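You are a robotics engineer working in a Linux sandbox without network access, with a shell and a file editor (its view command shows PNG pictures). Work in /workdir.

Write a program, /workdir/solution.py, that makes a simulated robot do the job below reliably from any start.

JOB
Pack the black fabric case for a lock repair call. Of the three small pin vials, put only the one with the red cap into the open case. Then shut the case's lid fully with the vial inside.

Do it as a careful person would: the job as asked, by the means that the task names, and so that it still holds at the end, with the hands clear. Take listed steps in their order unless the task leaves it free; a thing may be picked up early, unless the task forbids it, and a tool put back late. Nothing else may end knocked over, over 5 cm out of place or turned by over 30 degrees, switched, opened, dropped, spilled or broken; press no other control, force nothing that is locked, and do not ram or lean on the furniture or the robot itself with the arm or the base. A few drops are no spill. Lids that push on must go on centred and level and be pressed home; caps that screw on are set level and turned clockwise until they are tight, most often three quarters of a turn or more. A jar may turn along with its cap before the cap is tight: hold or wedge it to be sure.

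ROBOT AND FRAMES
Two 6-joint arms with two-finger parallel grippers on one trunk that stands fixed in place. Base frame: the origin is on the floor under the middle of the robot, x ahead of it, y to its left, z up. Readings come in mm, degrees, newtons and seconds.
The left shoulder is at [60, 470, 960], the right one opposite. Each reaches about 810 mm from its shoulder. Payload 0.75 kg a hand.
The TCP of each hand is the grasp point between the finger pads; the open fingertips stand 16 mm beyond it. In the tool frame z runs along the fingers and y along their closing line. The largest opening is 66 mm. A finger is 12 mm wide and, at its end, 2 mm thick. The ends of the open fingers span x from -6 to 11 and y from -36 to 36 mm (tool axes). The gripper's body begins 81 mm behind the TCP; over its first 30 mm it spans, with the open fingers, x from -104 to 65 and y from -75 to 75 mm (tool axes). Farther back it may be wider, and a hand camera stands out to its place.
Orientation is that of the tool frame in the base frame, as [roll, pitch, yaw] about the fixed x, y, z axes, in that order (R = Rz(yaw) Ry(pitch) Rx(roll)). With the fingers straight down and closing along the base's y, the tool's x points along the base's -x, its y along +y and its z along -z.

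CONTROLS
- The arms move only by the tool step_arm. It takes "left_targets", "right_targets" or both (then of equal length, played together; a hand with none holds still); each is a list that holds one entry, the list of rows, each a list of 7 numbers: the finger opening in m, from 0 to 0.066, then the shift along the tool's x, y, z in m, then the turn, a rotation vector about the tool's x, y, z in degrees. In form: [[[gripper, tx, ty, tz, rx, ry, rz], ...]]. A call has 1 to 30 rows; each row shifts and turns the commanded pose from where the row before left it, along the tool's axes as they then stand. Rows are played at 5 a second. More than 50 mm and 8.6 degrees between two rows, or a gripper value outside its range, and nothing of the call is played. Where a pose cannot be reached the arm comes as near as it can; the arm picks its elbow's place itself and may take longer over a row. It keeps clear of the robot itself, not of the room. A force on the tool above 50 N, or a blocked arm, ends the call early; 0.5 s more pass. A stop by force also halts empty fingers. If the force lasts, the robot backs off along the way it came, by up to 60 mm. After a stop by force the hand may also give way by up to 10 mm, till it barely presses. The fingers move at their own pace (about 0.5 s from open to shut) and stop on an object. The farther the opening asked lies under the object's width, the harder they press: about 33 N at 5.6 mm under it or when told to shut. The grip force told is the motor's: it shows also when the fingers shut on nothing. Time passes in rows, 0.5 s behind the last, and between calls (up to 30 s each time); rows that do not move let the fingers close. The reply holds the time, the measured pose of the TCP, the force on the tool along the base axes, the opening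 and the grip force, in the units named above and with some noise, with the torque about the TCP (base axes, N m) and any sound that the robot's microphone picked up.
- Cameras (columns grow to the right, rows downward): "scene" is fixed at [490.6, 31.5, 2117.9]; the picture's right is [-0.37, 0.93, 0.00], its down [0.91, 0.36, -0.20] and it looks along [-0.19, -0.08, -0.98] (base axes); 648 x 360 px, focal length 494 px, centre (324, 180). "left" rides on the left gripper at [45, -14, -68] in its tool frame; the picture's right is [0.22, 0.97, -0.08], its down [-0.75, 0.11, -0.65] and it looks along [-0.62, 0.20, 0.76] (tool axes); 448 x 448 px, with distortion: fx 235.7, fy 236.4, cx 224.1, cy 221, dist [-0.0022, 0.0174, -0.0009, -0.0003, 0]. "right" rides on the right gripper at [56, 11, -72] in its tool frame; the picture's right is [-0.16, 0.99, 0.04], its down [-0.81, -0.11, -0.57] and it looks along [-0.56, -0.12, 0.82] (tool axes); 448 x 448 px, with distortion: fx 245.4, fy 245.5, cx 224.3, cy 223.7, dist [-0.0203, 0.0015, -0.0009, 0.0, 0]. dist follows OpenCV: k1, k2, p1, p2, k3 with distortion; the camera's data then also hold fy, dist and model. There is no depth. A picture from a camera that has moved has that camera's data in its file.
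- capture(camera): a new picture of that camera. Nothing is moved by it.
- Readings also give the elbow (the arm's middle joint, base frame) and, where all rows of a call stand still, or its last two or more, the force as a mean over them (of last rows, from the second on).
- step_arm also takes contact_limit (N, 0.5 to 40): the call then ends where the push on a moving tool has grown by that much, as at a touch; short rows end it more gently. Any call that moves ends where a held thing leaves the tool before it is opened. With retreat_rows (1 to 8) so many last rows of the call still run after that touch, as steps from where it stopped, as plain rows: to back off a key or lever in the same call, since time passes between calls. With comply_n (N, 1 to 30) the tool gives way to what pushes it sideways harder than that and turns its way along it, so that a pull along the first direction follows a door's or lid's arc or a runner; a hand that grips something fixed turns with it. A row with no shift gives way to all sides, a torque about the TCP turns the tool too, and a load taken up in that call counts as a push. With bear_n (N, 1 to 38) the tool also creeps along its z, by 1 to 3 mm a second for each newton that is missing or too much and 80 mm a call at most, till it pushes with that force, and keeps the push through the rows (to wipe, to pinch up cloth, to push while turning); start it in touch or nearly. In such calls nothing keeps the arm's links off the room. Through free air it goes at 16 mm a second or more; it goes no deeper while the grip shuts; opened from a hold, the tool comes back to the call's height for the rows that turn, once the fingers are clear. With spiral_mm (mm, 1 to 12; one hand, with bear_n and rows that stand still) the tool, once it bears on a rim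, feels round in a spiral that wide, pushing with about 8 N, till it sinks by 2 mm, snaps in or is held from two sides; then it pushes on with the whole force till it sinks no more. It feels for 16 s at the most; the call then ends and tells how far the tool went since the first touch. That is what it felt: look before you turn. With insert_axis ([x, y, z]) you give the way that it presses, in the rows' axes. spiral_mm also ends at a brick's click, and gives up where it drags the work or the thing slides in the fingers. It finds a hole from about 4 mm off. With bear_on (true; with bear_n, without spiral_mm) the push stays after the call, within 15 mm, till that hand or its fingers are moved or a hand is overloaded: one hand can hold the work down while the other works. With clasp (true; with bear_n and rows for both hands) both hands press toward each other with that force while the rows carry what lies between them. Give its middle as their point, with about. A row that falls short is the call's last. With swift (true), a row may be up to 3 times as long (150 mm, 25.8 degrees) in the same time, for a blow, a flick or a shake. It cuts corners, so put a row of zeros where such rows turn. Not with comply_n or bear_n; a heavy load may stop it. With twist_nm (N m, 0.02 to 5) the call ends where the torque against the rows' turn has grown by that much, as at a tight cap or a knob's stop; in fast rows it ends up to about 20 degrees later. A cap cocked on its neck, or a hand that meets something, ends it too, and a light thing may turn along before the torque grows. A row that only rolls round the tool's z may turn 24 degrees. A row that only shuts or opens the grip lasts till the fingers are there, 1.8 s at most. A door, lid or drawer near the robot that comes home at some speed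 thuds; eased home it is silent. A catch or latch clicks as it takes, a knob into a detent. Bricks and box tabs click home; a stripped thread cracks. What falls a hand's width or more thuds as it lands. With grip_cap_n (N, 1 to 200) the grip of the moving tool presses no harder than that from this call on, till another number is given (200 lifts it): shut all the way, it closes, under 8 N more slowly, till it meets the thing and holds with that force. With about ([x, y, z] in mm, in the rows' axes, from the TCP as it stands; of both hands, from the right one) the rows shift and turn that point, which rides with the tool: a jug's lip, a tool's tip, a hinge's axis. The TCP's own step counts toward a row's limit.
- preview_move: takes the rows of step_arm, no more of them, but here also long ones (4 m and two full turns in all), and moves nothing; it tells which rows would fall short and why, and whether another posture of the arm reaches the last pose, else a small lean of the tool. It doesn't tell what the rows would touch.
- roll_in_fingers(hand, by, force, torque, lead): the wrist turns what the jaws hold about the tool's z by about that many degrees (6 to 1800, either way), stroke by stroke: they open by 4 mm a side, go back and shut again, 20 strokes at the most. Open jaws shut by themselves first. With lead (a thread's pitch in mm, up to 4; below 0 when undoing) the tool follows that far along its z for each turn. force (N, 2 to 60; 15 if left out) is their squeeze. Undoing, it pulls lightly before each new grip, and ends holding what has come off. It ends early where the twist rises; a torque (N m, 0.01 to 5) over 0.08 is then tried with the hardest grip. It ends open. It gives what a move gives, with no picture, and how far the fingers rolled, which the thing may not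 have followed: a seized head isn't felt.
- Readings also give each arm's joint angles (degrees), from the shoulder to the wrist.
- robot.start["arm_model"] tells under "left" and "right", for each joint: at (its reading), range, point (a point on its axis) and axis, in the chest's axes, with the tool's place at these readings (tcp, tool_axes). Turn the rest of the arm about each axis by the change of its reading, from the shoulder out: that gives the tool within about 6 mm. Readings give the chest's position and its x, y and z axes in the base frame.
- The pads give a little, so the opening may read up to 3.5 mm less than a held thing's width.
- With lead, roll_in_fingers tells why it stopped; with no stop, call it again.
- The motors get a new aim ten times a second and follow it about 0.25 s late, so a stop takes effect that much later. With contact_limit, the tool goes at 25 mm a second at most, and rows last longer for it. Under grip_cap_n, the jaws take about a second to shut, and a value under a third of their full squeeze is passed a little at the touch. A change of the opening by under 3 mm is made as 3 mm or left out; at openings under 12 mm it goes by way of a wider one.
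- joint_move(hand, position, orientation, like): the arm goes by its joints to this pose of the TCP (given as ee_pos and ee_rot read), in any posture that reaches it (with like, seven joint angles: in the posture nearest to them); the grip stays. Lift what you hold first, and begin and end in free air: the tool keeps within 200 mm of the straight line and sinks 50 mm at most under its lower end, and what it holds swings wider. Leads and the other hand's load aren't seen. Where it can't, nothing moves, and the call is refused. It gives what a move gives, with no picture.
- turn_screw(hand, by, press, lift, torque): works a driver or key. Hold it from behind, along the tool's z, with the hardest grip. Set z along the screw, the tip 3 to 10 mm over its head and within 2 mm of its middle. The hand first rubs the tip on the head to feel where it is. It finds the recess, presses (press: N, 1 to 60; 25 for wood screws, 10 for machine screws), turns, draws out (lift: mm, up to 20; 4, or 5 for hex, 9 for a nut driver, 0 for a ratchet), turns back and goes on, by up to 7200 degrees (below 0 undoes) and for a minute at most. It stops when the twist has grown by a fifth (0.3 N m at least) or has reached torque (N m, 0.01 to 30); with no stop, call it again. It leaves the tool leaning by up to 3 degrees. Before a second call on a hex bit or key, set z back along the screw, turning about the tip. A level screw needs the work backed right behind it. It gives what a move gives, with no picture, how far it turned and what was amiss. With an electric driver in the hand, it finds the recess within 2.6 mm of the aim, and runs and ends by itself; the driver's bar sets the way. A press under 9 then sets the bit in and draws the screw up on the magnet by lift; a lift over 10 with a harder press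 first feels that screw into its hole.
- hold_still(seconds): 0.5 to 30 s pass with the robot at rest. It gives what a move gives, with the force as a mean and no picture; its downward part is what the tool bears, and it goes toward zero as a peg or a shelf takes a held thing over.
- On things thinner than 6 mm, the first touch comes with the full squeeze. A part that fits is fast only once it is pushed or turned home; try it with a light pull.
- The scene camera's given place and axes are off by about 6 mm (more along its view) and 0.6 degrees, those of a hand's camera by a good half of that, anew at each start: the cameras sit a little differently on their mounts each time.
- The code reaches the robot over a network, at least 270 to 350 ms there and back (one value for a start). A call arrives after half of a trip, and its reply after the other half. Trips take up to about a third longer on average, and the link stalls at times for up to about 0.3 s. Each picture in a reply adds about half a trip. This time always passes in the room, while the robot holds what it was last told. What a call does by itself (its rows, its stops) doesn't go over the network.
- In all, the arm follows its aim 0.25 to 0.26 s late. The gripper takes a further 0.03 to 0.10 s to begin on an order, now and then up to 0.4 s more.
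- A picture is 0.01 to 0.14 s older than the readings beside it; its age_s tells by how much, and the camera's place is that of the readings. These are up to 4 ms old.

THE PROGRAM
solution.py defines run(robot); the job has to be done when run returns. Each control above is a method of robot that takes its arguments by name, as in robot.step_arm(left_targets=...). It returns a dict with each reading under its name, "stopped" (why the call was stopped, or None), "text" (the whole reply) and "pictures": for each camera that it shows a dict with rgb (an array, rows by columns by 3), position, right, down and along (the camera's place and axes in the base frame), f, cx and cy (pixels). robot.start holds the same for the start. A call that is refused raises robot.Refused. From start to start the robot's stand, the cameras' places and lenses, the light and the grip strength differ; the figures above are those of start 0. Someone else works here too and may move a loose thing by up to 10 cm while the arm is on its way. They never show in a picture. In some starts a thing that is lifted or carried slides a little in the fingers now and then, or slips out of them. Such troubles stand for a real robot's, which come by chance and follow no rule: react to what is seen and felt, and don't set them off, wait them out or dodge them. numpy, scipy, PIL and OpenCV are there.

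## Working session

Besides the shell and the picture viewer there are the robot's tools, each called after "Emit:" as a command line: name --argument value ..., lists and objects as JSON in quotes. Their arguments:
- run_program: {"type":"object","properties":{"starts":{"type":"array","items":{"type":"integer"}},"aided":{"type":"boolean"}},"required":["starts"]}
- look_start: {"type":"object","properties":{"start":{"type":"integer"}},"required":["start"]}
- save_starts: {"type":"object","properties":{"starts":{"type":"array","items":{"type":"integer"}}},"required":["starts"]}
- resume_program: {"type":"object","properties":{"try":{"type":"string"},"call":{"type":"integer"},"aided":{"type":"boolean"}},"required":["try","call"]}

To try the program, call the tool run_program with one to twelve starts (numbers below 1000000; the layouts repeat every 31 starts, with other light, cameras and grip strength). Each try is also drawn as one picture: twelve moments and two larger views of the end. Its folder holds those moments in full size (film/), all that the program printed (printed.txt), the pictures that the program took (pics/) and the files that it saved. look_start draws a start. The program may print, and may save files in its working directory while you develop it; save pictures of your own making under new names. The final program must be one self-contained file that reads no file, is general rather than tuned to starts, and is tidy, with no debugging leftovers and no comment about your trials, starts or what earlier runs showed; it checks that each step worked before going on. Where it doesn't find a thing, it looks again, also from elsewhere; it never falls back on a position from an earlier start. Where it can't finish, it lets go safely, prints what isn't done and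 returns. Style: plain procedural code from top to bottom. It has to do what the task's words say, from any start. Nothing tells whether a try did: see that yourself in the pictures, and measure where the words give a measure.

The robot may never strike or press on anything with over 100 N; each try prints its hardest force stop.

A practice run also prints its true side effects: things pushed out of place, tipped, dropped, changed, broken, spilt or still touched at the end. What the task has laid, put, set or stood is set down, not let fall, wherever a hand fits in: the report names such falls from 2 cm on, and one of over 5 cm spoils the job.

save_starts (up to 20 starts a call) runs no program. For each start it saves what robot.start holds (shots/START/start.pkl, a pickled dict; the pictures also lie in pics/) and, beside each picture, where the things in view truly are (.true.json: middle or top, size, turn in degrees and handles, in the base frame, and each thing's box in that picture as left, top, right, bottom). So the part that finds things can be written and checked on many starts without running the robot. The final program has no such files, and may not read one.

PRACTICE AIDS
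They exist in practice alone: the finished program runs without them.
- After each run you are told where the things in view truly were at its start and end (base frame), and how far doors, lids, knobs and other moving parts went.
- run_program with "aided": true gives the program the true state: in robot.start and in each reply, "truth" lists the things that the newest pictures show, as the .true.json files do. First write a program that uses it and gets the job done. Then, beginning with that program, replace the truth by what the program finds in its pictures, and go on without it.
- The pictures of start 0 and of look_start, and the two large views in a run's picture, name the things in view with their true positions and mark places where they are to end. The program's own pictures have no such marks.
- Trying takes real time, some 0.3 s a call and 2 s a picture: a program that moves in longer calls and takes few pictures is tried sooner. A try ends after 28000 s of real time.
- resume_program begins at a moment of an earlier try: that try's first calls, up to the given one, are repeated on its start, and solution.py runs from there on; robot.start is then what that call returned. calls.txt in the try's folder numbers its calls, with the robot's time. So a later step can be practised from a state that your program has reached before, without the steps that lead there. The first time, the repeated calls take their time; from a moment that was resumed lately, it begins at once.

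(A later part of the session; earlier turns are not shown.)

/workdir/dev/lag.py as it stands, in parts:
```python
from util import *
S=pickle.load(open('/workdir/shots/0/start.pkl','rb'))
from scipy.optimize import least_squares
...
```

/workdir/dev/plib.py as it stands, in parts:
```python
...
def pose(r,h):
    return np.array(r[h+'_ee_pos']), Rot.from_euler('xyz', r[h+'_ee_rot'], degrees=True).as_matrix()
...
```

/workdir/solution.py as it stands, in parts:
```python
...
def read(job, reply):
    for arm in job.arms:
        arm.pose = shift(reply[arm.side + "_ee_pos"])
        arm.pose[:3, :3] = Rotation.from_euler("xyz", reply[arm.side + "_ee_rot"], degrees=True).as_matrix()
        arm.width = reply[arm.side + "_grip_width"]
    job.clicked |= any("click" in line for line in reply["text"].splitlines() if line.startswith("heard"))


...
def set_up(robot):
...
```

Emit:
run_program --starts '[0,1,24]' --aided true

```text
start 0: the program ran to its end; ended at 182 s after 82 calls; force stops 0; side effects: pin vial was let fall 3 cm into its place; picture: runs/008_start0/film.png
truly, at the start (base frame, mm): pin vial middle [392.0, 142.0, 974.0], turned -1.0 degrees; programmer case top [437.0, -148.0, 976.0], turned -1.0 degrees; programmer case lid middle [440.0, 8.0, 1090.0], turned to 110.0 degrees (shut 0.0, open 110.0); pin vial middle [454.0, 231.0, 974.0], turned -1.0 degrees; programmer case middle [437.0, -148.0, 985.0], turned -1.0 degrees; pin vial middle [512.0, 140.0, 974.0], turned -1.0 degrees
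truly, at the end (base frame, mm): pin vial middle [362.0, -141.0, 986.0], turned -73.0 degrees; programmer case lid middle [437.0, -146.0, 1032.0], turned to -0.0 degrees (shut 0.0, open 110.0); programmer case middle [437.0, -145.0, 985.0], turned 2.0 degrees; pin vial middle [454.0, 231.0, 974.0], turned -1.0 degrees; top tool cabinet drawer middle [410.0, -47.0, 877.0], slid to 0.0 (shut 0.0, open 375.0); pin vial middle [512.0, 140.0, 974.0], turned -1.0 degrees
truly, parts that move: programmer case lid turns from 0 (shut) to 110 (open) degrees: 110 at the start, -0 to 110 on the way, -0 at the end; top tool cabinet drawer slides from 0 (shut) to 375 (open) mm: 0 at the start, 0 to 0 on the way, 0 at the end; second tool cabinet drawer slides from 0 (shut) to 375 (open) mm: 0 at the start, 0 to 0 on the way, 0 at the end; third tool cabinet drawer slides from 0 (shut) to 375 (open) mm: 0 at the start, 0 to 0 on the way, 0 at the end; fourth tool cabinet drawer slides from 0 (shut) to 375 (open) mm: 0 at the start, 0 to 0 on the way, 0 at the end
EXC Setback('the right arm fell short of its aim')

start 1: the program ran to its end; ended at 142 s after 63 calls; force stops 0; side effects: none; picture: runs/008_start1/film.png
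truly, at the start (base frame, mm): pin vial middle [380.0, 291.0, 978.0], turned -4.0 degrees; programmer case top [409.0, -2.0, 980.0], turned -4.0 degrees; programmer case lid middle [420.0, 154.0, 1094.0], turned to 110.0 degrees (shut 0.0, open 110.0); pin vial middle [446.0, 376.0, 978.0], turned -4.0 degrees; pin vial middle [500.0, 282.0, 978.0], turned -4.0 degrees
truly, at the end (base frame, mm): programmer case lid middle [397.0, -4.0, 1036.0], turned to -0.0 degrees (shut 0.0, open 110.0); programmer case middle [397.0, -4.0, 989.0], turned -4.0 degrees; pin vial middle [446.0, 376.0, 978.0], turned -4.0 degrees; top tool cabinet drawer middle [387.0, 100.0, 880.0], slid to 0.0 (shut 0.0, open 375.0); pin vial middle [500.0, 282.0, 978.0], turned -4.0 degrees
truly, parts that move: programmer case lid turns from 0 (shut) to 110 (open) degrees: 110 at the start, -0 to 110 on the way, -0 at the end; top tool cabinet drawer slides from 0 (shut) to 375 (open) mm: 0 at the start, 0 to 0 on the way, 0 at the end; second tool cabinet drawer slides from 0 (shut) to 375 (open) mm: 0 at the start, 0 to 0 on the way, 0 at the end; third tool cabinet drawer slides from 0 (shut) to 375 (open) mm: 0 at the start, 0 to 0 on the way, 0 at the end
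EXC Setback('the fingers did not find the lid')

start 24: the program ran to its end; ended at 148 s after 64 calls; force stops 0; side effects: none; picture: runs/008_start24/film.png
truly, at the start (base frame, mm): pin vial middle [388.0, 274.0, 965.0], turned 2.0 degrees; programmer case top [446.0, -15.0, 966.0], turned 2.0 degrees; programmer case lid middle [442.0, 141.0, 1080.0], turned to 110.0 degrees (shut 0.0, open 110.0); pin vial middle [445.0, 365.0, 965.0], turned 2.0 degrees; pin vial middle [508.0, 277.0, 965.0], turned 2.0 degrees
truly, at the end (base frame, mm): programmer case lid middle [445.0, -25.0, 1022.0], turned to -0.0 degrees (shut 0.0, open 110.0); pin vial middle [445.0, 365.0, 965.0], turned 2.0 degrees; pin vial middle [508.0, 277.0, 965.0], turned 2.0 degrees
truly, parts that move: programmer case lid turns from 0 (shut) to 110 (open) degrees: 110 at the start, -0 to 110 on the way, -0 at the end; top tool cabinet drawer slides from 0 (shut) to 375 (open) mm: 0 at the start, 0 to 0 on the way, 0 at the end; second tool cabinet drawer slides from 0 (shut) to 375 (open) mm: 0 at the start, 0 to 0 on the way, 0 at the end; third tool cabinet drawer slides from 0 (shut) to 375 (open) mm: 0 at the start, 0 to 0 on the way, 0 at the end; fourth tool cabinet drawer slides from 0 (shut) to 375 (open) mm: 0 at the start, 0 to 0 on the way, 0 at the end
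```

```bash
cd /workdir; cut -c1-210 runs/008_start0/dbg.txt | grep -v "look right\|look left\|Trace\|File\|\^\^"
```

```text
  1   0.0     look None [([439.0, -50.0, 1007.0], 110.0)]
  1   0.0   survey case [431, -151, 966] -2 lid 111 fit 1.04 [([439.0, -50.0, 1007.0], 110.0)] vial [388, 139, 975] [-0.01, 1.0, -0.01] true [392.0, 142.0, 974.0] [22.0, 39.0] tilt 90 others [[450, 222, 981], [
  1   0.0 > pick
  1   0.0     plan_pick {'arm': 'left', 'grip': [6, 4, 0], 'start': [410, 157, 1056], 'gap': 31.2, 'worth': 71.6, 'ease': 25.4}
  2   2.6     follow left at [300.3, 470.4, 1157.4] lag [-0.0, -0.1, 0.0] [0.0, -0.0, -0.1] w 66.0  F[0, 0, 2] 
  4  11.3     follow left at [409.8, 157.5, 1054.4] lag [-0.0, 0.8, -1.5] [-0.7, 0.1, -0.0] w 66.0  F[-15, 16, -10] 
  5  11.3     sight_vial [398, 151, 964] in tool [11.2, -7.7, 90.1] axis [-0.0, 1.0, -0.03] size 21.9 40.5 misfit 6.1 cam [-3.7, 4.1, 1.7] true [392.0, 142.0, 974.0] [22.0, 39.0] tilt 90
  6  14.1       follow left at [405.0, 151.0, 1006.4] lag [2.0, 0.9, -3.4] [-0.9, 0.3, -0.0] w 66.0  F[6, -4, 4] 
  6  14.1     settle err [2.0, 0.2, -1.9]
  7  14.1     sight_vial [398, 149, 965] in tool [7.0, -2.7, 41.1] axis [-0.01, 1.0, -0.05] size 22.1 41.1 misfit 7.3 cam [-3.9, 4.1, 1.3] true [392.0, 142.0, 974.0] [22.0, 39.0] tilt 90
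  8  16.4       follow left at [402.8, 148.5, 990.8] lag [2.5, 0.6, -1.9] [-0.7, 0.1, -0.0] w 66.0  F[7, -6, 7] 
  8  16.4     settle err [0.5, -0.3, 1.5]
  8  16.4   > feel_down left
  9  18.4       follow left at [402.0, 148.6, 980.1] lag [1.7, 0.7, -0.0] [-0.5, -0.2, -0.0] w 65.8 stopped in row 6 (the force on the tool changed  F[-6, 7, -5] 
 10  19.8       follow left at [402.1, 148.6, 980.0] lag [1.8, 0.7, -0.0] [-0.5, -0.2, -0.1] w 65.8 stopped in row 3 (the force on the tool changed  F[-5, 4, -2] 
 11  19.8     sight_vial [395, 147, 972] in tool [7.3, -1.9, 8.2] axis [-0.01, 1.0, -0.07] size 20.7 38.8 misfit 10.5 cam [-4.1, 4.1, 1.1] true [392.0, 142.0, 974.0] [22.0, 39.0] tilt 90
 12  22.1     follow left at [400.5, 149.5, 980.7] lag [0.2, 1.6, 0.7] [-0.8, 0.2, -0.1] w 37.5  F[-8, 9, 0] 
 13  25.0     follow left at [410.9, 157.7, 1060.8] lag [0.1, -0.3, 4.1] [-0.7, 0.1, -0.1] w 37.5  F[-18, 15, -13] 
 13  25.0   plan_set_down {'pose': [351, -128, 989], 'gap': 3.5, 'ease': 6.4}
 13  25.0 > hand_over
 13  25.0     plan_hand_over {'offer': [344, -38, 1266], 'grip': [-6, 2, 4], 'merit': 26.0, 'gap': 74.8, 'ease': 25.5}
 15  33.7     follow left at [343.4, -37.1, 1270.6] lag [-0.7, 1.0, 5.0] [-0.6, 0.4, 0.4] w 37.5  F[0, 0, 7] 
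 16  35.2     follow right at [300.7, -470.2, 1158.0] lag [0.0, -0.5, 0.0] [0.1, -0.0, 0.1] w 66.0  F[1, 0, 0] 
 18  43.7     follow right at [392.2, -106.7, 1247.1] lag [1.6, -0.1, -5.2] [0.9, -0.7, 0.4] w 66.0  F[-18, -10, -8] 
 19  43.7     sight_held_vial [346, -48, 1288] in tool [21.8, 25.8, 78.5] axis [-1.0, 0.03, -0.05] size 20.7 38.8 misfit 4.1 cam [0.4, -0.8, -0.0] true [341.0, -39.0, 1272.0] [22.0, 39.0] tilt 119
 20  46.6       follow right at [375.9, -82.8, 1278.0] lag [3.7, 1.0, -7.7] [0.8, -0.8, 0.7] w 66.0  F[-13, -8, -7] 
 21  48.0       follow right at [375.7, -82.3, 1278.1] lag [5.5, 2.6, -10.1] [0.8, -0.8, 0.8] w 66.0  F[-1, -3, -2] 
 22  49.5       follow right at [376.3, -82.1, 1276.2] lag [7.9, 4.4, -14.3] [0.7, -0.8, 1.3] w 66.0  F[8, 4, 2] 
 23  51.0       follow right at [376.4, -82.1, 1276.3] lag [10.5, 6.2, -18.5] [0.7, -0.8, 1.7] w 66.0  F[18, 7, 5] 
 24  52.4       follow right at [373.9, -83.2, 1280.5] lag [10.5, 6.9, -18.5] [0.8, -0.8, 1.8] w 66.0  F[20, 10, 6] 
 24  52.4     settle err [0.0, 0.7, 0.0]
 25  52.4     sight_held_vial [343, -51, 1289] in tool [8.8, -1.1, 43.9] axis [-1.0, 0.03, -0.07] size 20.7 38.8 misfit 6.9 cam [3.2, -2.0, -4.4] true [341.0, -39.0, 1272.0] [22.0, 39.0] tilt 119
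 26  54.9       follow right at [357.7, -68.2, 1284.3] lag [10.1, 5.1, -18.1] [0.6, -0.7, 2.0] w 66.0  F[21, 11, 8] 
 26  54.9     settle err [-0.4, -1.8, 0.4]
 27  54.9     sight_held_vial [343, -49, 1286] in tool [0.8, -1.2, 24.3] axis [-1.0, 0.06, -0.08] size 20.7 38.8 misfit 9.9 cam [3.3, -2.1, -4.7] true [341.0, -39.0, 1272.0] [22.0, 39.0] tilt 119
 28  57.1       follow right at [348.0, -52.0, 1285.1] lag [8.3, 4.3, -16.6] [0.6, -0.8, 2.1] w 66.0  F[-3, -5, -8] 
 28  57.1     settle err [-1.8, -0.8, 1.5]
 29  57.1     sight_held_vial [343, -48, 1285] in tool [0.8, -1.7, 6.1] axis [-0.99, 0.07, -0.08] size 20.7 38.8 misfit 12.2 cam [3.4, -2.1, -4.7] true [341.0, -39.0, 1272.0] [22.0, 39.0] tilt 119
 30  59.1       follow right at [347.5, -51.9, 1286.0] lag [5.9, 2.6, -12.5] [0.7, -0.7, 1.6] w 66.0  F[-7, -7, -8] 
 31  60.5       follow right at [346.7, -51.6, 1286.9] lag [2.8, 1.1, -7.5] [0.7, -0.6, 1.0] w 66.0  F[-12, -9, -9] 
 32  62.0       follow right at [347.6, -51.0, 1285.6] lag [0.6, 0.3, -3.8] [0.7, -0.7, 0.6] w 66.0  F[-14, -10, -7] 
 33  63.4       follow right at [349.6, -49.9, 1282.4] lag [0.4, 0.6, -3.3] [0.7, -0.7, 0.5] w 66.0  F[-14, -8, -5] 
 33  63.4     settle err [-0.2, 0.3, 0.5]
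 34  65.3     follow right at [349.9, -50.0, 1282.7] lag [0.7, 0.5, -3.0] [0.6, -0.8, 0.5] w 19.6  F[-10, -5, 0] 
 35  67.4     follow left at [343.1, -37.6, 1270.2] lag [-1.0, 0.5, 4.6] [-0.6, 0.4, 0.5] w 65.5  F[2, -5, 4] 
 36  69.8     follow left at [319.2, 10.6, 1280.6] lag [3.5, -10.6, -9.0] [-1.0, 1.2, 0.2] w 65.5  F[8, -15, 9] 
 36  69.8   > park left
 38  78.4       follow left at [305.0, 470.5, 1162.2] lag [4.7, 0.0, 4.8] [0.2, 0.2, -0.1] w 65.5  F[13, -1, 8] 
 38  78.4   plan_set_down {'pose': [361, -132, 994], 'gap': 45.4, 'ease': 25.4}
 38  78.4 > set_down
 40  87.0     follow right at [363.0, -133.1, 1066.8] lag [2.3, -0.7, -2.1] [0.5, 0.0, 0.3] w 19.6  F[4, 4, 8] 
 41  89.3       follow right at [360.7, -132.9, 1015.5] lag [2.4, -1.3, -12.6] [1.5, 1.2, 0.1] w 19.6  F[12, 13, 5] 
 42  90.9       follow right at [360.3, -132.8, 1024.1] lag [2.0, -1.7, -14.4] [1.5, 1.2, 0.1] w 19.6  F[-3, -5, -3] 
 42  90.9     settle err [-0.4, -0.4, -1.8]
 42  90.9   > feel_down right
 43  92.3       follow right at [361.2, -132.1, 1020.5] lag [2.9, -1.0, 0.0] [1.4, 1.0, 0.1] w 19.6 stopped in row 3 ( the force on the tool changed F[0, -1, 0] 
 44  93.6       follow right at [361.5, -132.3, 1019.1] lag [3.2, -1.2, -0.0] [1.4, 1.0, 0.1] w 19.6 stopped in row 2 ( the force on the tool changed F[6, 5, 4] 
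 45  95.1     follow right at [360.8, -132.5, 1020.7] lag [2.5, -1.4, -4.4] [1.4, 1.2, 0.2] w 19.6  F[8, 8, 1] 
 46  96.8     follow right at [360.8, -132.5, 1020.7] lag [2.5, -1.4, -4.4] [1.4, 1.2, 0.2] w 35.4  F[7, 7, 2] 
 47  99.6     follow right at [359.6, -133.1, 1114.9] lag [1.3, -2.0, 4.8] [0.5, -0.1, 0.4] w 35.4  F[-14, -16, -14] 
 47  99.6   > park right
 49 108.2       follow right at [306.0, -469.4, 1163.0] lag [5.3, 0.3, 5.0] [-0.0, 0.4, 0.1] w 35.4  F[9, 2, 5] 
 50 108.2     look None [([439.0, -50.0, 1007.0], 110.0)]
 50 108.2   survey case [431, -151, 966] -2 lid 111 fit 1.05 [([439.0, -50.0, 1007.0], 110.0)] vial [355, -144, 980] [0.97, 0.26, 0.02] true [362.0, -139.0, 986.0] [22.0, 39.0] tilt 90 others [[450, 222, 981], 
 50 108.2 > swing_lid
 50 108.2     plan_lid_grip {'arm': 'right', 'grip': [-122, -30, 18], 'start': [234, 26, 1149], 'worth': 23.3, 'ease': 9.4, 'gap': 39.6}
 51 110.8     follow right at [305.6, -469.4, 1162.7] lag [4.9, 0.3, 4.7] [-0.0, 0.4, 0.1] w 66.0  F[11, 1, 8] 
 53 119.3     follow right at [232.1, 27.3, 1148.9] lag [-1.8, 1.3, -0.0] [0.6, -0.0, -1.5] w 66.0  F[0, -24, -8] 
 54 119.3     sight_lid fit 1.20 [2.3, -13.8, -3.6, 0.1, -1.5, 1.2] cam [3.3, -2.0, -4.7] [([439.0, -50.0, 1007.0], 110.0)]
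 55 122.2       follow right at [264.8, 23.7, 1111.7] lag [0.4, 6.8, -14.8] [1.3, -0.4, -2.9] w 66.0  F[0, 26, 4] 
 56 123.8       follow right at [262.2, 19.0, 1125.9] lag [-0.0, 7.6, -15.4] [1.2, -0.2, -2.9] w 66.0  F[0, 6, -4] 
 56 123.8     settle err [-0.4, 0.8, -0.6]
 57 123.8     sight_lid fit 1.47 [-2.5, -1.6, 4.1, 0.4, -0.5, 1.3] cam [2.4, -1.8, -2.3] [([439.0, -50.0, 1007.0], 110.0)]
 58 126.2       follow right at [274.6, 15.4, 1126.2] lag [-0.6, 8.4, -14.2] [1.3, -0.0, -2.7] w 66.0  F[1, 26, 6] 
 58 126.2     settle err [-0.6, 0.7, 1.2]
 59 128.7     follow right at [317.6, 6.7, 1109.7] lag [0.3, 6.2, -12.9] [1.2, 0.2, -2.7] w 66.0  F[2, 24, 5] 
 59 128.7     settle err [1.0, -2.2, 1.3]
 60 130.4     follow right at [317.6, 6.7, 1108.9] lag [0.3, 6.2, -13.7] [1.2, 0.2, -2.6] w 34.7  F[3, 22, 4] 
 62 139.0     follow right at [314.5, -135.7, 1106.6] lag [1.2, 3.8, -6.4] [1.6, 0.1, -2.2] w 34.3  F[1, 15, -2] 
 63 140.7     follow right at [314.7, -136.4, 1110.3] lag [1.4, 3.1, -2.7] [1.1, -0.1, -1.4] w 66.0  F[2, 12, -1] 
 64 144.9     follow right at [301.7, -171.5, 1076.0] lag [1.4, 2.0, 1.5] [1.0, -0.3, -1.1] w 66.0  F[1, 13, -2] 
 66 144.9     look None [([435.0, -47.0, 1007.0], 22.1)]
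 67 149.3     follow right at [242.1, -169.3, 1077.0] lag [1.8, 2.5, 2.5] [0.4, -0.4, -1.5] w 66.0  F[2, 9, -2] heard: click
 68 149.3   > park right
 70 158.3       follow right at [299.8, -470.5, 1167.0] lag [-0.9, -0.8, 9.0] [0.4, -0.5, 0.4] w 66.0  F[-8, 1, -11] 
 71 158.3   look None [([433.0, -48.0, 1007.0], -0.0)]
 71 158.3 > press_lid
 71 158.3     plan_press {'arm': 'right', 'pose': [429, -213, 1062], 'worth': 11.0, 'ease': 18.5}
 72 160.7     follow right at [299.8, -471.1, 1167.2] lag [-0.9, -1.4, 9.2] [0.3, -0.5, 0.4] w 0.0  F[-6, 1, -8] 
 74 169.2     follow right at [429.8, -215.7, 1157.4] lag [0.7, -3.1, 5.8] [0.4, 0.8, 0.4] w 0.0  F[-15, -11, -12] 
 76 172.2       follow right at [433.8, -209.0, 1094.8] lag [5.4, 0.4, -6.0] [0.1, 2.2, 0.2] w 0.0  F[17, 11, 10] 
 77 173.8       follow right at [429.8, -211.6, 1102.7] lag [6.1, 1.4, -9.9] [0.1, 2.4, 0.2] w 0.0  F[2, 0, -8] 
 77 173.8     settle err [0.7, 1.0, -3.9]
 77 173.8   > feel_down right
 78 175.2       follow right at [428.8, -211.2, 1104.2] lag [5.1, 1.8, 0.0] [-0.1, 2.2, 0.2] w 0.0 stopped in row 2 ( the force on the tool changed F[-12, -8, -11] 
 79 176.6       follow right at [428.8, -211.7, 1105.3] lag [5.1, 1.3, 0.0] [0.0, 2.2, 0.2] w 0.0 stopped in row 3 ( the force on the tool changed F[-12, -9, -10] 
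 80 178.9     follow right at [437.6, -205.8, 1192.8] lag [13.9, 7.2, -2.5] [0.3, 0.2, 0.1] w 0.0  F[-5, -5, -12] 
 80 178.9   > park right
 82 181.7       follow right at [437.5, -204.6, 1194.9] lag [136.8, 265.1, 36.9] [-3.1, -10.5, -39.9] w 0.0  F[-1, 0, -9] 
 82 181.7     SETBACK the right arm fell short of its aim
    try: _run(_R(robot))
    press_lid(job)
    try: r=f(*a,**k)
    park(job, arm)
    try: r=f(*a,**k)
    travel(job, arm, arm.home)
    move(job, arm, way_to(job, arm, goal)[1:], pace=35)
    raise Setback(f"the {arm.side} arm fell short of its aim")
<run_path>.Setback: the right arm fell short of its aim
```

```bash
cd /workdir; for s in 1 24; do cut -c1-210 runs/008_start$s/dbg.txt | grep -v "Trace\|File\|\^\^" | sed -n '/swing_lid/,$p'; done
```

```text
 29  65.7 > swing_lid
 29  65.7     plan_lid_grip {'arm': 'left', 'grip': [-122, -30, 18], 'start': [219, 175, 1122], 'worth': 43.0, 'ease': 30.5, 'gap': 36.5}
 30  68.9     follow left at [303.5, 465.4, 1156.3] lag [3.4, -4.1, -0.9] [-1.5, 1.4, -0.2] w 66.1  F[-1, 0, -2] 
 32  77.8     follow left at [219.3, 171.3, 1116.2] lag [0.7, -3.6, -5.4] [-0.7, 0.6, 1.8] w 66.1  F[-2, -2, 6] 
 33  77.8       look left [([416.0, 96.0, 1010.0], 110.0)]
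 33  77.8     sight_lid fit 1.39 [7.2, -5.2, -1.0, -0.5, -0.6, 1.0] cam [0.6, 5.9, -1.6] [([416.0, 96.0, 1010.0], 110.0)]
 34  80.6       follow left at [249.3, 173.3, 1109.9] lag [0.2, -7.1, -10.9] [-0.9, 0.5, 2.8] w 66.1  F[-3, -13, 0] 
 35  82.0       follow left at [250.3, 176.4, 1114.7] lag [0.7, -7.6, -11.7] [-0.8, 0.3, 3.0] w 66.1  F[-2, -13, -1] 
 35  82.0     settle err [0.5, -0.5, -0.7]
 36  82.0       look left [([416.0, 96.0, 1010.0], 110.0)]
 36  82.0     sight_lid fit 1.57 [-0.8, 0.2, -2.6, -0.4, -0.3, 0.7] cam [0.6, 5.9, -1.6] [([416.0, 96.0, 1010.0], 110.0)]
 37  84.3       follow left at [257.1, 176.2, 1114.4] lag [0.9, -5.9, -12.0] [-0.9, 0.3, 2.9] w 66.1  F[-2, -8, -1] 
 37  84.3     settle err [0.2, 1.7, -0.4]
 38  86.8     follow left at [301.9, 176.8, 1116.1] lag [0.9, -0.5, -9.3] [-0.9, 0.3, 2.4] w 66.1  F[-4, 12, -3] 
 39  88.2       follow left at [302.4, 171.9, 1112.4] lag [1.5, 0.0, -10.3] [-0.8, 0.4, 2.5] w 66.1  F[-2, 11, -1] 
 39  88.2     settle err [0.6, 0.5, -1.0]
 40  89.8     follow left at [302.8, 171.2, 1112.6] lag [1.9, -0.7, -10.1] [-0.9, 0.5, 2.3] w 34.4  F[-1, 13, 0] 
 42  98.4     follow left at [294.5, 35.3, 1105.1] lag [3.8, 0.7, -6.7] [-0.5, -0.0, 2.7] w 33.9  F[1, 12, 4] 
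 43 100.0     follow left at [293.4, 34.9, 1099.0] lag [2.7, 0.3, -12.8] [-0.1, 0.8, 2.6] w 66.1  F[1, 10, 1] 
 44 104.3     follow left at [279.3, 2.2, 1056.7] lag [3.1, 0.9, -16.6] [0.2, 0.8, 3.1] w 66.1  F[1, 18, 0] 
 45 104.3     look left [([415.0, 95.0, 1010.0], 12.5)]
 46 104.3     look None [([415.0, 95.0, 1010.0], 12.5)]
 47 108.7     follow left at [218.9, 3.8, 1056.5] lag [2.5, -1.9, -16.8] [0.1, 0.6, 2.8] w 66.1  F[1, -7, 3] heard: click
 48 108.7     look left [([404.0, 94.0, 1010.0], -0.0)]
 48 108.7   > park left
 50 117.8       follow left at [302.1, 466.8, 1153.0] lag [2.0, -2.7, -4.2] [-1.7, 1.7, -0.4] w 66.1  F[-1, -1, -10] 
 51 117.8   look None [([404.0, 94.0, 1010.0], -0.0)]
 51 117.8 > press_lid
 51 117.8     plan_press {'arm': 'right', 'pose': [409, -60, 1060], 'worth': 3.0, 'ease': 17.8}
 52 120.2     follow right at [299.9, -470.4, 1157.3] lag [-0.0, 0.0, 0.0] [0.0, 0.1, -0.0] w 0.0  F[-1, -1, -1] 
 54 128.7     follow right at [408.4, -62.3, 1146.4] lag [-0.4, -2.3, -3.7] [0.7, 1.0, -0.1] w 0.0  F[-14, -18, -12] 
 55 128.7     look right [([404.0, 94.0, 1010.0], -0.0)]
 56 131.5       follow right at [413.3, -55.3, 1090.2] lag [4.1, 2.5, -18.7] [0.5, 2.2, -0.1] w 0.0  F[16, 19, 10] 
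 57 133.1       follow right at [408.0, -60.1, 1098.7] lag [3.2, 2.4, -25.1] [0.3, 2.8, -0.2] w 0.0  F[1, 0, -9] 
 57 133.1     settle err [-0.8, -0.1, -6.4]
 57 133.1   > feel_down right
 58 134.5       follow right at [408.1, -59.5, 1099.4] lag [3.3, 3.0, 0.0] [0.3, 2.5, -0.2] w 0.0 stopped in row 2 ( the force on the tool changed F[-1, 1, -1] 
 59 135.8       follow right at [407.3, -60.4, 1097.4] lag [2.5, 2.1, 0.0] [0.2, 3.0, -0.2] w 0.0 stopped in row 2 ( the force on the tool changed F[-10, -13, -12] 
 60 137.2       follow right at [407.5, -59.8, 1095.0] lag [2.7, 2.7, 0.0] [0.2, 2.9, -0.2] w 0.0 stopped in row 3 ( the force on the tool changed F[-3, -4, -5] 
 61 138.7       follow right at [407.6, -60.0, 1091.7] lag [2.8, 2.5, 0.0] [0.2, 3.1, -0.2] w 0.0 stopped in row 3 ( the force on the tool changed F[-7, -9, -8] 
 62 140.1       follow right at [408.0, -59.2, 1089.2] lag [3.2, 3.3, 0.0] [0.3, 2.9, -0.1] w 0.0 stopped in row 3 ( the force on the tool changed F[1, 3, -1] 
 63 141.4       follow right at [408.3, -59.1, 1086.9] lag [3.5, 3.4, 0.0] [0.3, 2.9, -0.1] w 0.0 stopped in row 2 ( the force on the tool changed F[1, 2, 0] 
 63 141.4   SETBACK the fingers did not find the lid
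    try: _run(_R(robot))
    press_lid(job)
    try: r=f(*a,**k)
    raise Setback("the fingers did not find the lid")
<run_path>.Setback: the fingers did not find the lid

 27  62.5 > swing_lid
 27  62.5     plan_lid_grip {'arm': 'left', 'grip': [-122, -30, 18], 'start': [236, 133, 1097], 'worth': 43.0, 'ease': 27.3, 'gap': 36.5}
 28  64.9     follow left at [304.6, 470.9, 1166.6] lag [4.1, 0.2, 8.6] [-0.1, 0.3, 0.1] w 65.5  F[9, -1, 7] 
 30  74.6     follow left at [236.0, 134.4, 1104.3] lag [-0.4, 1.7, 7.6] [-0.1, -0.3, 0.9] w 65.5  F[-1, 12, -1] 
 31  74.6       look left [([445.0, 82.0, 997.0], 110.0)]
 31  74.6     sight_lid fit 1.30 [-18.3, 19.5, 3.8, -1.9, 1.3, 0.2] cam [3.8, 4.7, -4.1] [([445.0, 82.0, 997.0], 110.0)]
 32  77.3       follow left at [259.2, 121.7, 1117.6] lag [-1.0, 0.9, 3.9] [-0.3, -0.3, 1.2] w 65.5  F[-4, 6, -3] 
 33  78.7       follow left at [260.1, 121.2, 1118.6] lag [-0.6, -0.5, 1.3] [-0.3, -0.3, 1.5] w 65.5  F[-2, 6, -5] 
 33  78.7     settle err [0.4, -1.4, -2.6]
 34  78.7       look left [([445.0, 82.0, 997.0], 110.0)]
 34  78.7     sight_lid fit 1.50 [1.1, -1.2, -3.6, -0.2, -0.0, 0.1] cam [3.7, 4.7, -3.9] [([445.0, 82.0, 997.0], 110.0)]
 35  80.9       follow left at [267.1, 121.1, 1118.4] lag [-1.3, -1.3, 1.6] [-0.3, -0.3, 1.5] w 65.5  F[-2, 1, -4] 
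 35  80.9     settle err [-0.7, -0.8, 0.4]
 36  83.3     follow left at [313.2, 123.9, 1121.1] lag [-0.9, 0.4, 4.6] [-0.2, -0.1, 1.1] w 65.5  F[-3, 8, -2] 
 36  83.3     settle err [0.4, 1.7, 2.9]
 37  85.0     follow left at [313.6, 123.8, 1121.5] lag [-0.5, 0.3, 5.0] [-0.2, -0.1, 1.0] w 33.4  F[-4, 11, 0] 
 39  93.4     follow left at [321.0, -14.3, 1118.1] lag [2.7, 1.8, 11.4] [-1.3, -0.8, 1.3] w 33.1  F[0, 18, 1] 
 40  95.0     follow left at [319.6, -16.0, 1112.1] lag [1.3, 0.1, 5.4] [-0.5, -0.1, 1.3] w 66.0  F[-1, 11, 0] 
 41  99.2     follow left at [309.4, -49.7, 1072.1] lag [2.0, 1.0, 3.9] [-0.5, -0.1, 1.5] w 66.0  F[-1, 20, 0] 
 42  99.2     look left [([452.0, 74.0, 997.0], 18.7)]
 43  99.2     look None [([452.0, 74.0, 997.0], 18.7)]
 44 103.6     follow left at [249.6, -52.4, 1071.7] lag [2.2, 0.1, 3.5] [-0.5, -0.2, 1.3] w 66.0  F[2, 14, 0] heard: click
 45 103.6     look left [([449.0, 73.0, 997.0], -0.0)]
 45 103.6   > park left
 47 112.6       follow left at [303.0, 471.0, 1163.0] lag [2.5, 0.3, 5.0] [-0.3, 0.9, -0.3] w 66.0  F[1, -2, -8] 
 48 112.6   look None [([449.0, 73.0, 997.0], -0.0)]
 48 112.6 > press_lid
 48 112.6     plan_press {'arm': 'right', 'pose': [390, -85, 1036], 'worth': 4.0, 'ease': 20.8}
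 49 115.4     follow right at [300.4, -470.4, 1158.0] lag [0.0, -0.5, 0.1] [0.2, -0.0, 0.0] w 0.0  F[-2, 0, -1] 
 51 124.0     follow right at [389.7, -87.4, 1122.4] lag [-0.3, -2.4, -3.9] [0.5, 0.7, 0.2] w 0.0  F[-12, -15, -10] 
 52 124.0     look right [([449.0, 73.0, 997.0], -0.0)]
 53 126.8       follow right at [393.0, -81.0, 1070.2] lag [2.6, 1.6, -15.1] [0.5, 1.7, -0.1] w 0.0  F[13, 13, 7] 
 54 128.4       follow right at [390.7, -84.5, 1074.9] lag [3.3, 2.1, -21.5] [0.5, 2.4, -0.1] w 0.0  F[1, 1, -7] 
 54 128.4     settle err [0.7, 0.5, -6.4]
 54 128.4   > feel_down right
 55 129.7       follow right at [390.8, -84.1, 1069.4] lag [3.4, 2.5, 0.0] [0.5, 2.3, -0.1] w 0.0 stopped in row 2 ( the force on the tool changed F[11, 12, 8] 
 56 131.0       follow right at [390.0, -84.9, 1061.7] lag [2.6, 1.7, 0.0] [0.6, 2.6, -0.2] w 0.0 stopped in row 2 ( the force on the tool changed F[-8, -8, -8] 
 57 132.5       follow right at [390.5, -84.5, 1059.2] lag [3.1, 2.1, 0.0] [0.6, 2.5, -0.2] w 0.0 stopped in row 3 ( the force on the tool changed F[-5, -6, -6] 
 58 133.8       follow right at [390.3, -84.7, 1056.2] lag [2.9, 1.9, 0.0] [0.6, 2.6, -0.2] w 0.0 stopped in row 3 ( the force on the tool changed F[-5, -6, -6] 
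 59 135.3       follow right at [390.4, -84.6, 1053.5] lag [3.0, 2.0, 0.0] [0.6, 2.6, -0.2] w 0.0 stopped in row 3 ( the force on the tool changed F[-7, -8, -8] 
 60 136.6       follow right at [391.0, -84.0, 1052.5] lag [3.6, 2.6, -0.0] [0.6, 2.3, -0.2] w 0.0 stopped in row 3 ( the force on the tool changed F[-1, 1, 0] 
 61 139.3     follow right at [391.4, -83.9, 1147.2] lag [4.0, 2.7, 4.7] [0.6, 1.8, 0.1] w 0.0  F[-14, -17, -16] 
 61 139.3   > park right
 63 147.7       follow right at [308.4, -464.2, 1173.2] lag [8.0, 5.7, 15.3] [1.3, 1.6, -0.3] w 0.0  F[11, 2, 10] 
 64 147.7   look None [([449.0, 73.0, 997.0], -0.0)]
```

```bash
cd /workdir; tail -5 runs/008_start0/calls.txt | cut -c1-700; cat runs/008_start0/printed.txt
```

```text
78 175.2 s step_arm
79 176.6 s step_arm
80 178.9 s step_arm
81 180.4 s step_arm
82 181.7 s step_arm
EXC Setback('the right arm fell short of its aim')
```

View /workdir/runs/008_start0/film.png

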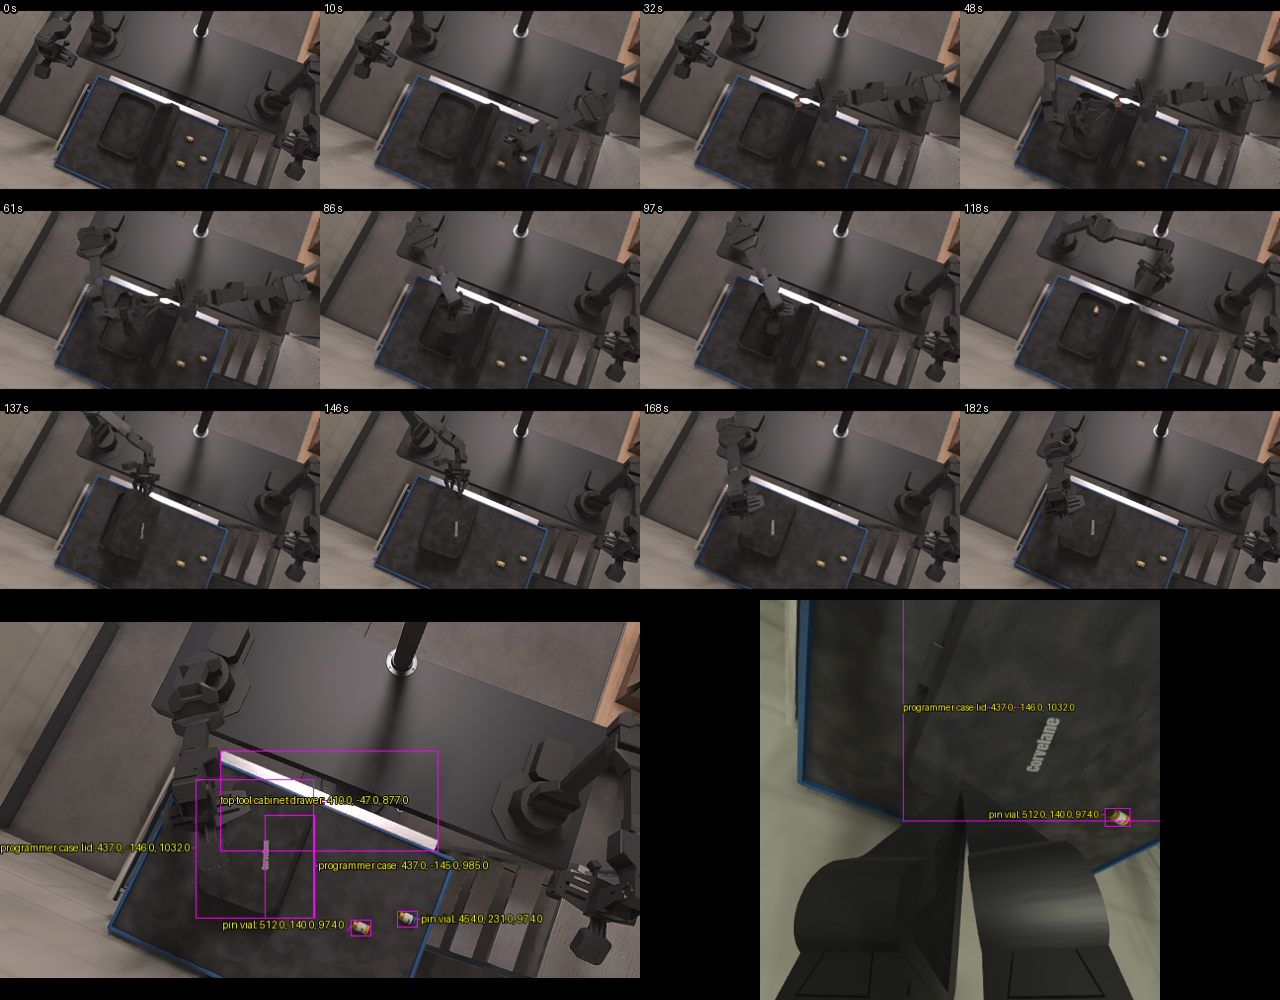

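```bash
cd /workdir; cat > dev/exp1.py <<'E'
def run(robot):
    import pickle
    class S: start=pickle.load(open('/workdir/shots/0/start.pkl','rb'))
    job=set_up(S); job.robot=robot
    print(robot.start['text'])
    read(job,robot.start); arm=job.arms[1]; arm.aim=arm.pose; arm.opening=0
    r=robot.step_arm(right_targets=[[[0,0,0,0.003,0,0,0]]*10]); print(r['text'][:1500], r['stopped'])
E
cat src/p[1-6].py dev/exp1.py > solution.py; sed -i 's#/workdir/shots/0/start.pkl#/workdir/shots/0/start.pkl#' solution.py
```

```text
(no output)
```

Emit:
resume_program --try "008_start0" --call 81

```text
start 0: the program ran to its end; ended at 184 s after 1 calls; force stops 0; side effects: pin vial was let fall 3 cm into its place; picture: runs/009_start0/film.png
truly, at the start (base frame, mm): pin vial middle [392.0, 142.0, 974.0], turned -1.0 degrees; programmer case top [437.0, -148.0, 976.0], turned -1.0 degrees; programmer case lid middle [440.0, 8.0, 1090.0], turned to 110.0 degrees (shut 0.0, open 110.0); pin vial middle [454.0, 231.0, 974.0], turned -1.0 degrees; programmer case middle [437.0, -148.0, 985.0], turned -1.0 degrees; pin vial middle [512.0, 140.0, 974.0], turned -1.0 degrees
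truly, at the end (base frame, mm): programmer case lid middle [437.0, -146.0, 1032.0], turned to -0.0 degrees (shut 0.0, open 110.0); programmer case middle [437.0, -145.0, 985.0], turned 2.0 degrees; top tool cabinet drawer middle [410.0, -47.0, 877.0], slid to 0.0 (shut 0.0, open 375.0); pin vial middle [454.0, 231.0, 974.0], turned -1.0 degrees; pin vial middle [512.0, 140.0, 974.0], turned -1.0 degrees; second tool cabinet drawer middle [410.0, -47.0, 783.0], slid to 0.0 (shut 0.0, open 375.0)
truly, parts that move: programmer case lid turns from 0 (shut) to 110 (open) degrees: 110 at the start, -0 to 110 on the way, -0 at the end; top tool cabinet drawer slides from 0 (shut) to 375 (open) mm: 0 at the start, 0 to 0 on the way, 0 at the end; second tool cabinet drawer slides from 0 (shut) to 375 (open) mm: 0 at the start, 0 to 0 on the way, 0 at the end; third tool cabinet drawer slides from 0 (shut) to 375 (open) mm: 0 at the start, 0 to 0 on the way, 0 at the end; fourth tool cabinet drawer slides from 0 (shut) to 375 (open) mm: 0 at the start, 0 to 0 on the way, 0 at the end
time_s: 180.4
left_ee_pos: [304.6, 470.5, 1162.3]
left_ee_rot: [-179.7, -0.6, 180.0]
left_wrist_force: [5.4, 0.8, 6.7]
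left_moment: [-0.1, 0.42, -0.02]
left_grip_width: 65.5
left_gripper_force: 0.0
left_joint angles: [-0.3, -18.1, 0.0, 89.0, 0.3, 109.8, -0.3]
left_elbow: [24.1, 470.2, 1264.1]
right_ee_pos: [437.6, -205.0, 1195.0]
right_ee_rot: [-179.6, 10.5, -140.0]
right_wrist_force: [-4.3, -1.6, -11.9]
right_moment: [2.48, -3.45, 0.0]
right_grip_width: 0.0
right_gripper_force: 25.6
right_joint angles: [34.8, 31.6, 0.0, 14.8, 0.7, 123.2, -4.7]
right_elbow: [230.9, -350.9, 1184.1]
right hand out of reach, approached as far as the arm can: row 1 (row 1: joint 5 at its end (1 is at the shoulder); short by 10.0 mm and 2.0 degrees)
right joints allow a turn about the tool's z of: [180.0, -170.0]
chest position: [0.2, -0.0, 960.1]
chest axes: [[1.0, 0.0, 0.0], [0.0, 1.0, 0.0], [0.0, 0.0, 1.0]]
time_s: 183.5
left_ee_pos: [304.6, 470.5, 1162.3]
left_ee_rot: [-179.7, -0.6, 180.0]
left_wrist_force: [4.7, 1.3, 7.3]
left_moment: [-0.09, 0.45, -0.06]
left_grip_width: 65.5
left_gripper_force: 0.0
left_joint angles: [-0.3, -18.1, 0.0, 89.0, 0.3, 109.8, -0.3]
left_elbow: [24.1, 470.2, 1264.1]
right_ee_pos: [439.4, -204.4, 1149.6]
right_ee_rot: [179.9, 6.4, -140.1]
right_wrist_force: [20.9, 17.0, 16.5]
right_moment: [-0.21, 0.37, -0.02]
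right_grip_width: 0.0
right_gripper_force: 25.8
right_joint angles: [34.7, 23.3, 0.0, 39.7, 0.7, 110.6, -4.9]
right_elbow: [202.1, -370.9, 1211.9]
right joints allow a turn about the tool's z of: [180.0, -170.0]
chest position: [0.2, -0.0, 960.1]
chest axes: [[1.0, 0.0, 0.0], [0.0, 1.0, 0.0], [0.0, 0.0, 1.0]] None
```

```bash
cd /workdir; cat > dev/exp1.py <<'E'
def run(robot):
    import pickle
    class S: start=pickle.load(open('/workdir/shots/0/start.pkl','rb'))
    job=set_up(S); job.robot=robot
    read(job,robot.start); arm=job.arms[1]; arm.aim=arm.pose; arm.opening=0
    def show(r):
        read(job,r); print(r['time_s'],r['right_ee_pos'],r['right_ee_rot'],r['right_wrist_force'],r['right_grip_width'],r['stopped'],[l for l in r['text'].split('\n') if not l.startswith(('left_','right_','chest','time','right joints'))])
    show(robot.start)
    for n in (1,10,10,10,5):
        show(robot.step_arm(right_targets=[[[0,0,0,0,0,0,0]]*n],bear_n=3,insert_axis=(-arm.pose[2,:3]).tolist()))
    show(robot.hold_still(seconds=1))
    show(robot.step_arm(right_targets=[[[0.035,0,0,0,0,0,0]]*3]))
    show(robot.step_arm(right_targets=[[[0.035,*(arm.pose[2,:3]*.01).tolist(),0,0,0]]*8]))
E
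cat src/p[1-6].py dev/exp1.py > solution.py
```

```text
(no output)
```

Emit:
resume_program --try "008_start0" --call 40

```text
start 0: the program ran to its end; ended at 105 s after 8 calls; force stops 0; side effects: none; picture: runs/010_start0/film.png
truly, at the start (base frame, mm): pin vial middle [392.0, 142.0, 974.0], turned -1.0 degrees; programmer case top [437.0, -148.0, 976.0], turned -1.0 degrees; programmer case lid middle [440.0, 8.0, 1090.0], turned to 110.0 degrees (shut 0.0, open 110.0); pin vial middle [454.0, 231.0, 974.0], turned -1.0 degrees; programmer case middle [437.0, -148.0, 985.0], turned -1.0 degrees; pin vial middle [512.0, 140.0, 974.0], turned -1.0 degrees
truly, at the end (base frame, mm): pin vial middle [364.0, -137.0, 986.0], turned -75.0 degrees; programmer case top [436.0, -143.0, 976.0], turned -2.0 degrees; programmer case lid middle [441.0, 13.0, 1090.0], turned to 110.0 degrees (shut 0.0, open 110.0); programmer case middle [436.0, -143.0, 985.0], turned -2.0 degrees; top tool cabinet drawer middle [410.0, -47.0, 877.0], slid to 0.0 (shut 0.0, open 375.0); second tool cabinet drawer middle [410.0, -47.0, 783.0], slid to 0.0 (shut 0.0, open 375.0); pin vial middle [512.0, 140.0, 974.0], turned -1.0 degrees; pin vial middle [454.0, 231.0, 974.0], turned -1.0 degrees; third tool cabinet drawer middle [410.0, -47.0, 690.0], slid to 0.0 (shut 0.0, open 375.0)
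truly, parts that move: programmer case lid turns from 0 (shut) to 110 (open) degrees: 110 at the start, 110 to 110 on the way, 110 at the end; top tool cabinet drawer slides from 0 (shut) to 375 (open) mm: 0 at the start, 0 to 0 on the way, 0 at the end; second tool cabinet drawer slides from 0 (shut) to 375 (open) mm: 0 at the start, 0 to 0 on the way, 0 at the end; third tool cabinet drawer slides from 0 (shut) to 375 (open) mm: 0 at the start, 0 to 0 on the way, 0 at the end; fourth tool cabinet drawer slides from 0 (shut) to 375 (open) mm: 0 at the start, 0 to 0 on the way, 0 at the end
87.0 [363.0, -132.9, 1066.7] [-179.5, 0.0, -165.3] [4.8, 4.3, 7.3] 19.6 None []
88.2 [362.5, -132.5, 1066.1] [-179.4, -0.1, -165.2] [4.8, 4.7, 7.3] 19.6 None []
91.1 [362.8, -132.3, 1040.0] [-179.0, -0.7, -165.2] [9.0, 8.5, 6.4] 19.6 None []
94.0 [363.2, -131.6, 1020.7] [-178.9, -0.6, -165.2] [7.8, 8.3, 6.4] 19.6 None []
96.8 [362.6, -132.1, 1000.3] [-178.9, -0.6, -165.1] [7.8, 7.3, 4.2] 19.3 None []
98.7 [362.7, -131.9, 995.1] [-179.1, -0.4, -165.1] [9.3, 9.1, 11.9] 19.3 None []
100.5 [362.7, -131.9, 995.1] [-179.1, -0.3, -165.1] [7.4, 8.0, 10.7] 19.3 None []
102.0 [363.8, -133.0, 995.7] [-179.0, -0.1, -165.2] [4.5, 3.4, 9.3] 35.2 None []
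104.5 [363.0, -133.9, 1074.7] [-179.2, 0.0, -165.3] [-11.9, -15.3, -10.4] 35.4 None []
```

```bash
cd /workdir; ls runs/008_start*/pics/*scene.png; python3 - <<'E'
import cv2,glob,numpy as np
ims=[]
for s in (0,1,24):
    f=sorted(glob.glob(f'runs/008_start{s}/pics/*scene.png'))
    row=[]
    for x in (f[3],f[4]):
        im=cv2.imread(x)[120:360,130:480].astype(float); im=np.clip(im/im[100:200,50:200].mean()*90,0,255).astype(np.uint8)
        row.append(cv2.resize(im,None,fx=1.8,fy=1.8,interpolation=cv2.INTER_CUBIC))
    ims.append(np.vstack(row))
cv2.imwrite('z.png',np.hstack(ims))
E
```

```text
runs/008_start0/pics/000_scene.png
runs/008_start0/pics/001_scene.png
runs/008_start0/pics/064_scene.png
runs/008_start0/pics/084_scene.png
runs/008_start0/pics/090_scene.png
runs/008_start1/pics/000_scene.png
runs/008_start1/pics/001_scene.png
runs/008_start1/pics/038_scene.png
runs/008_start1/pics/060_scene.png
runs/008_start1/pics/066_scene.png
runs/008_start24/pics/000_scene.png
runs/008_start24/pics/001_scene.png
runs/008_start24/pics/036_scene.png
runs/008_start24/pics/057_scene.png
runs/008_start24/pics/063_scene.png
runs/008_start24/pics/083_scene.png
```

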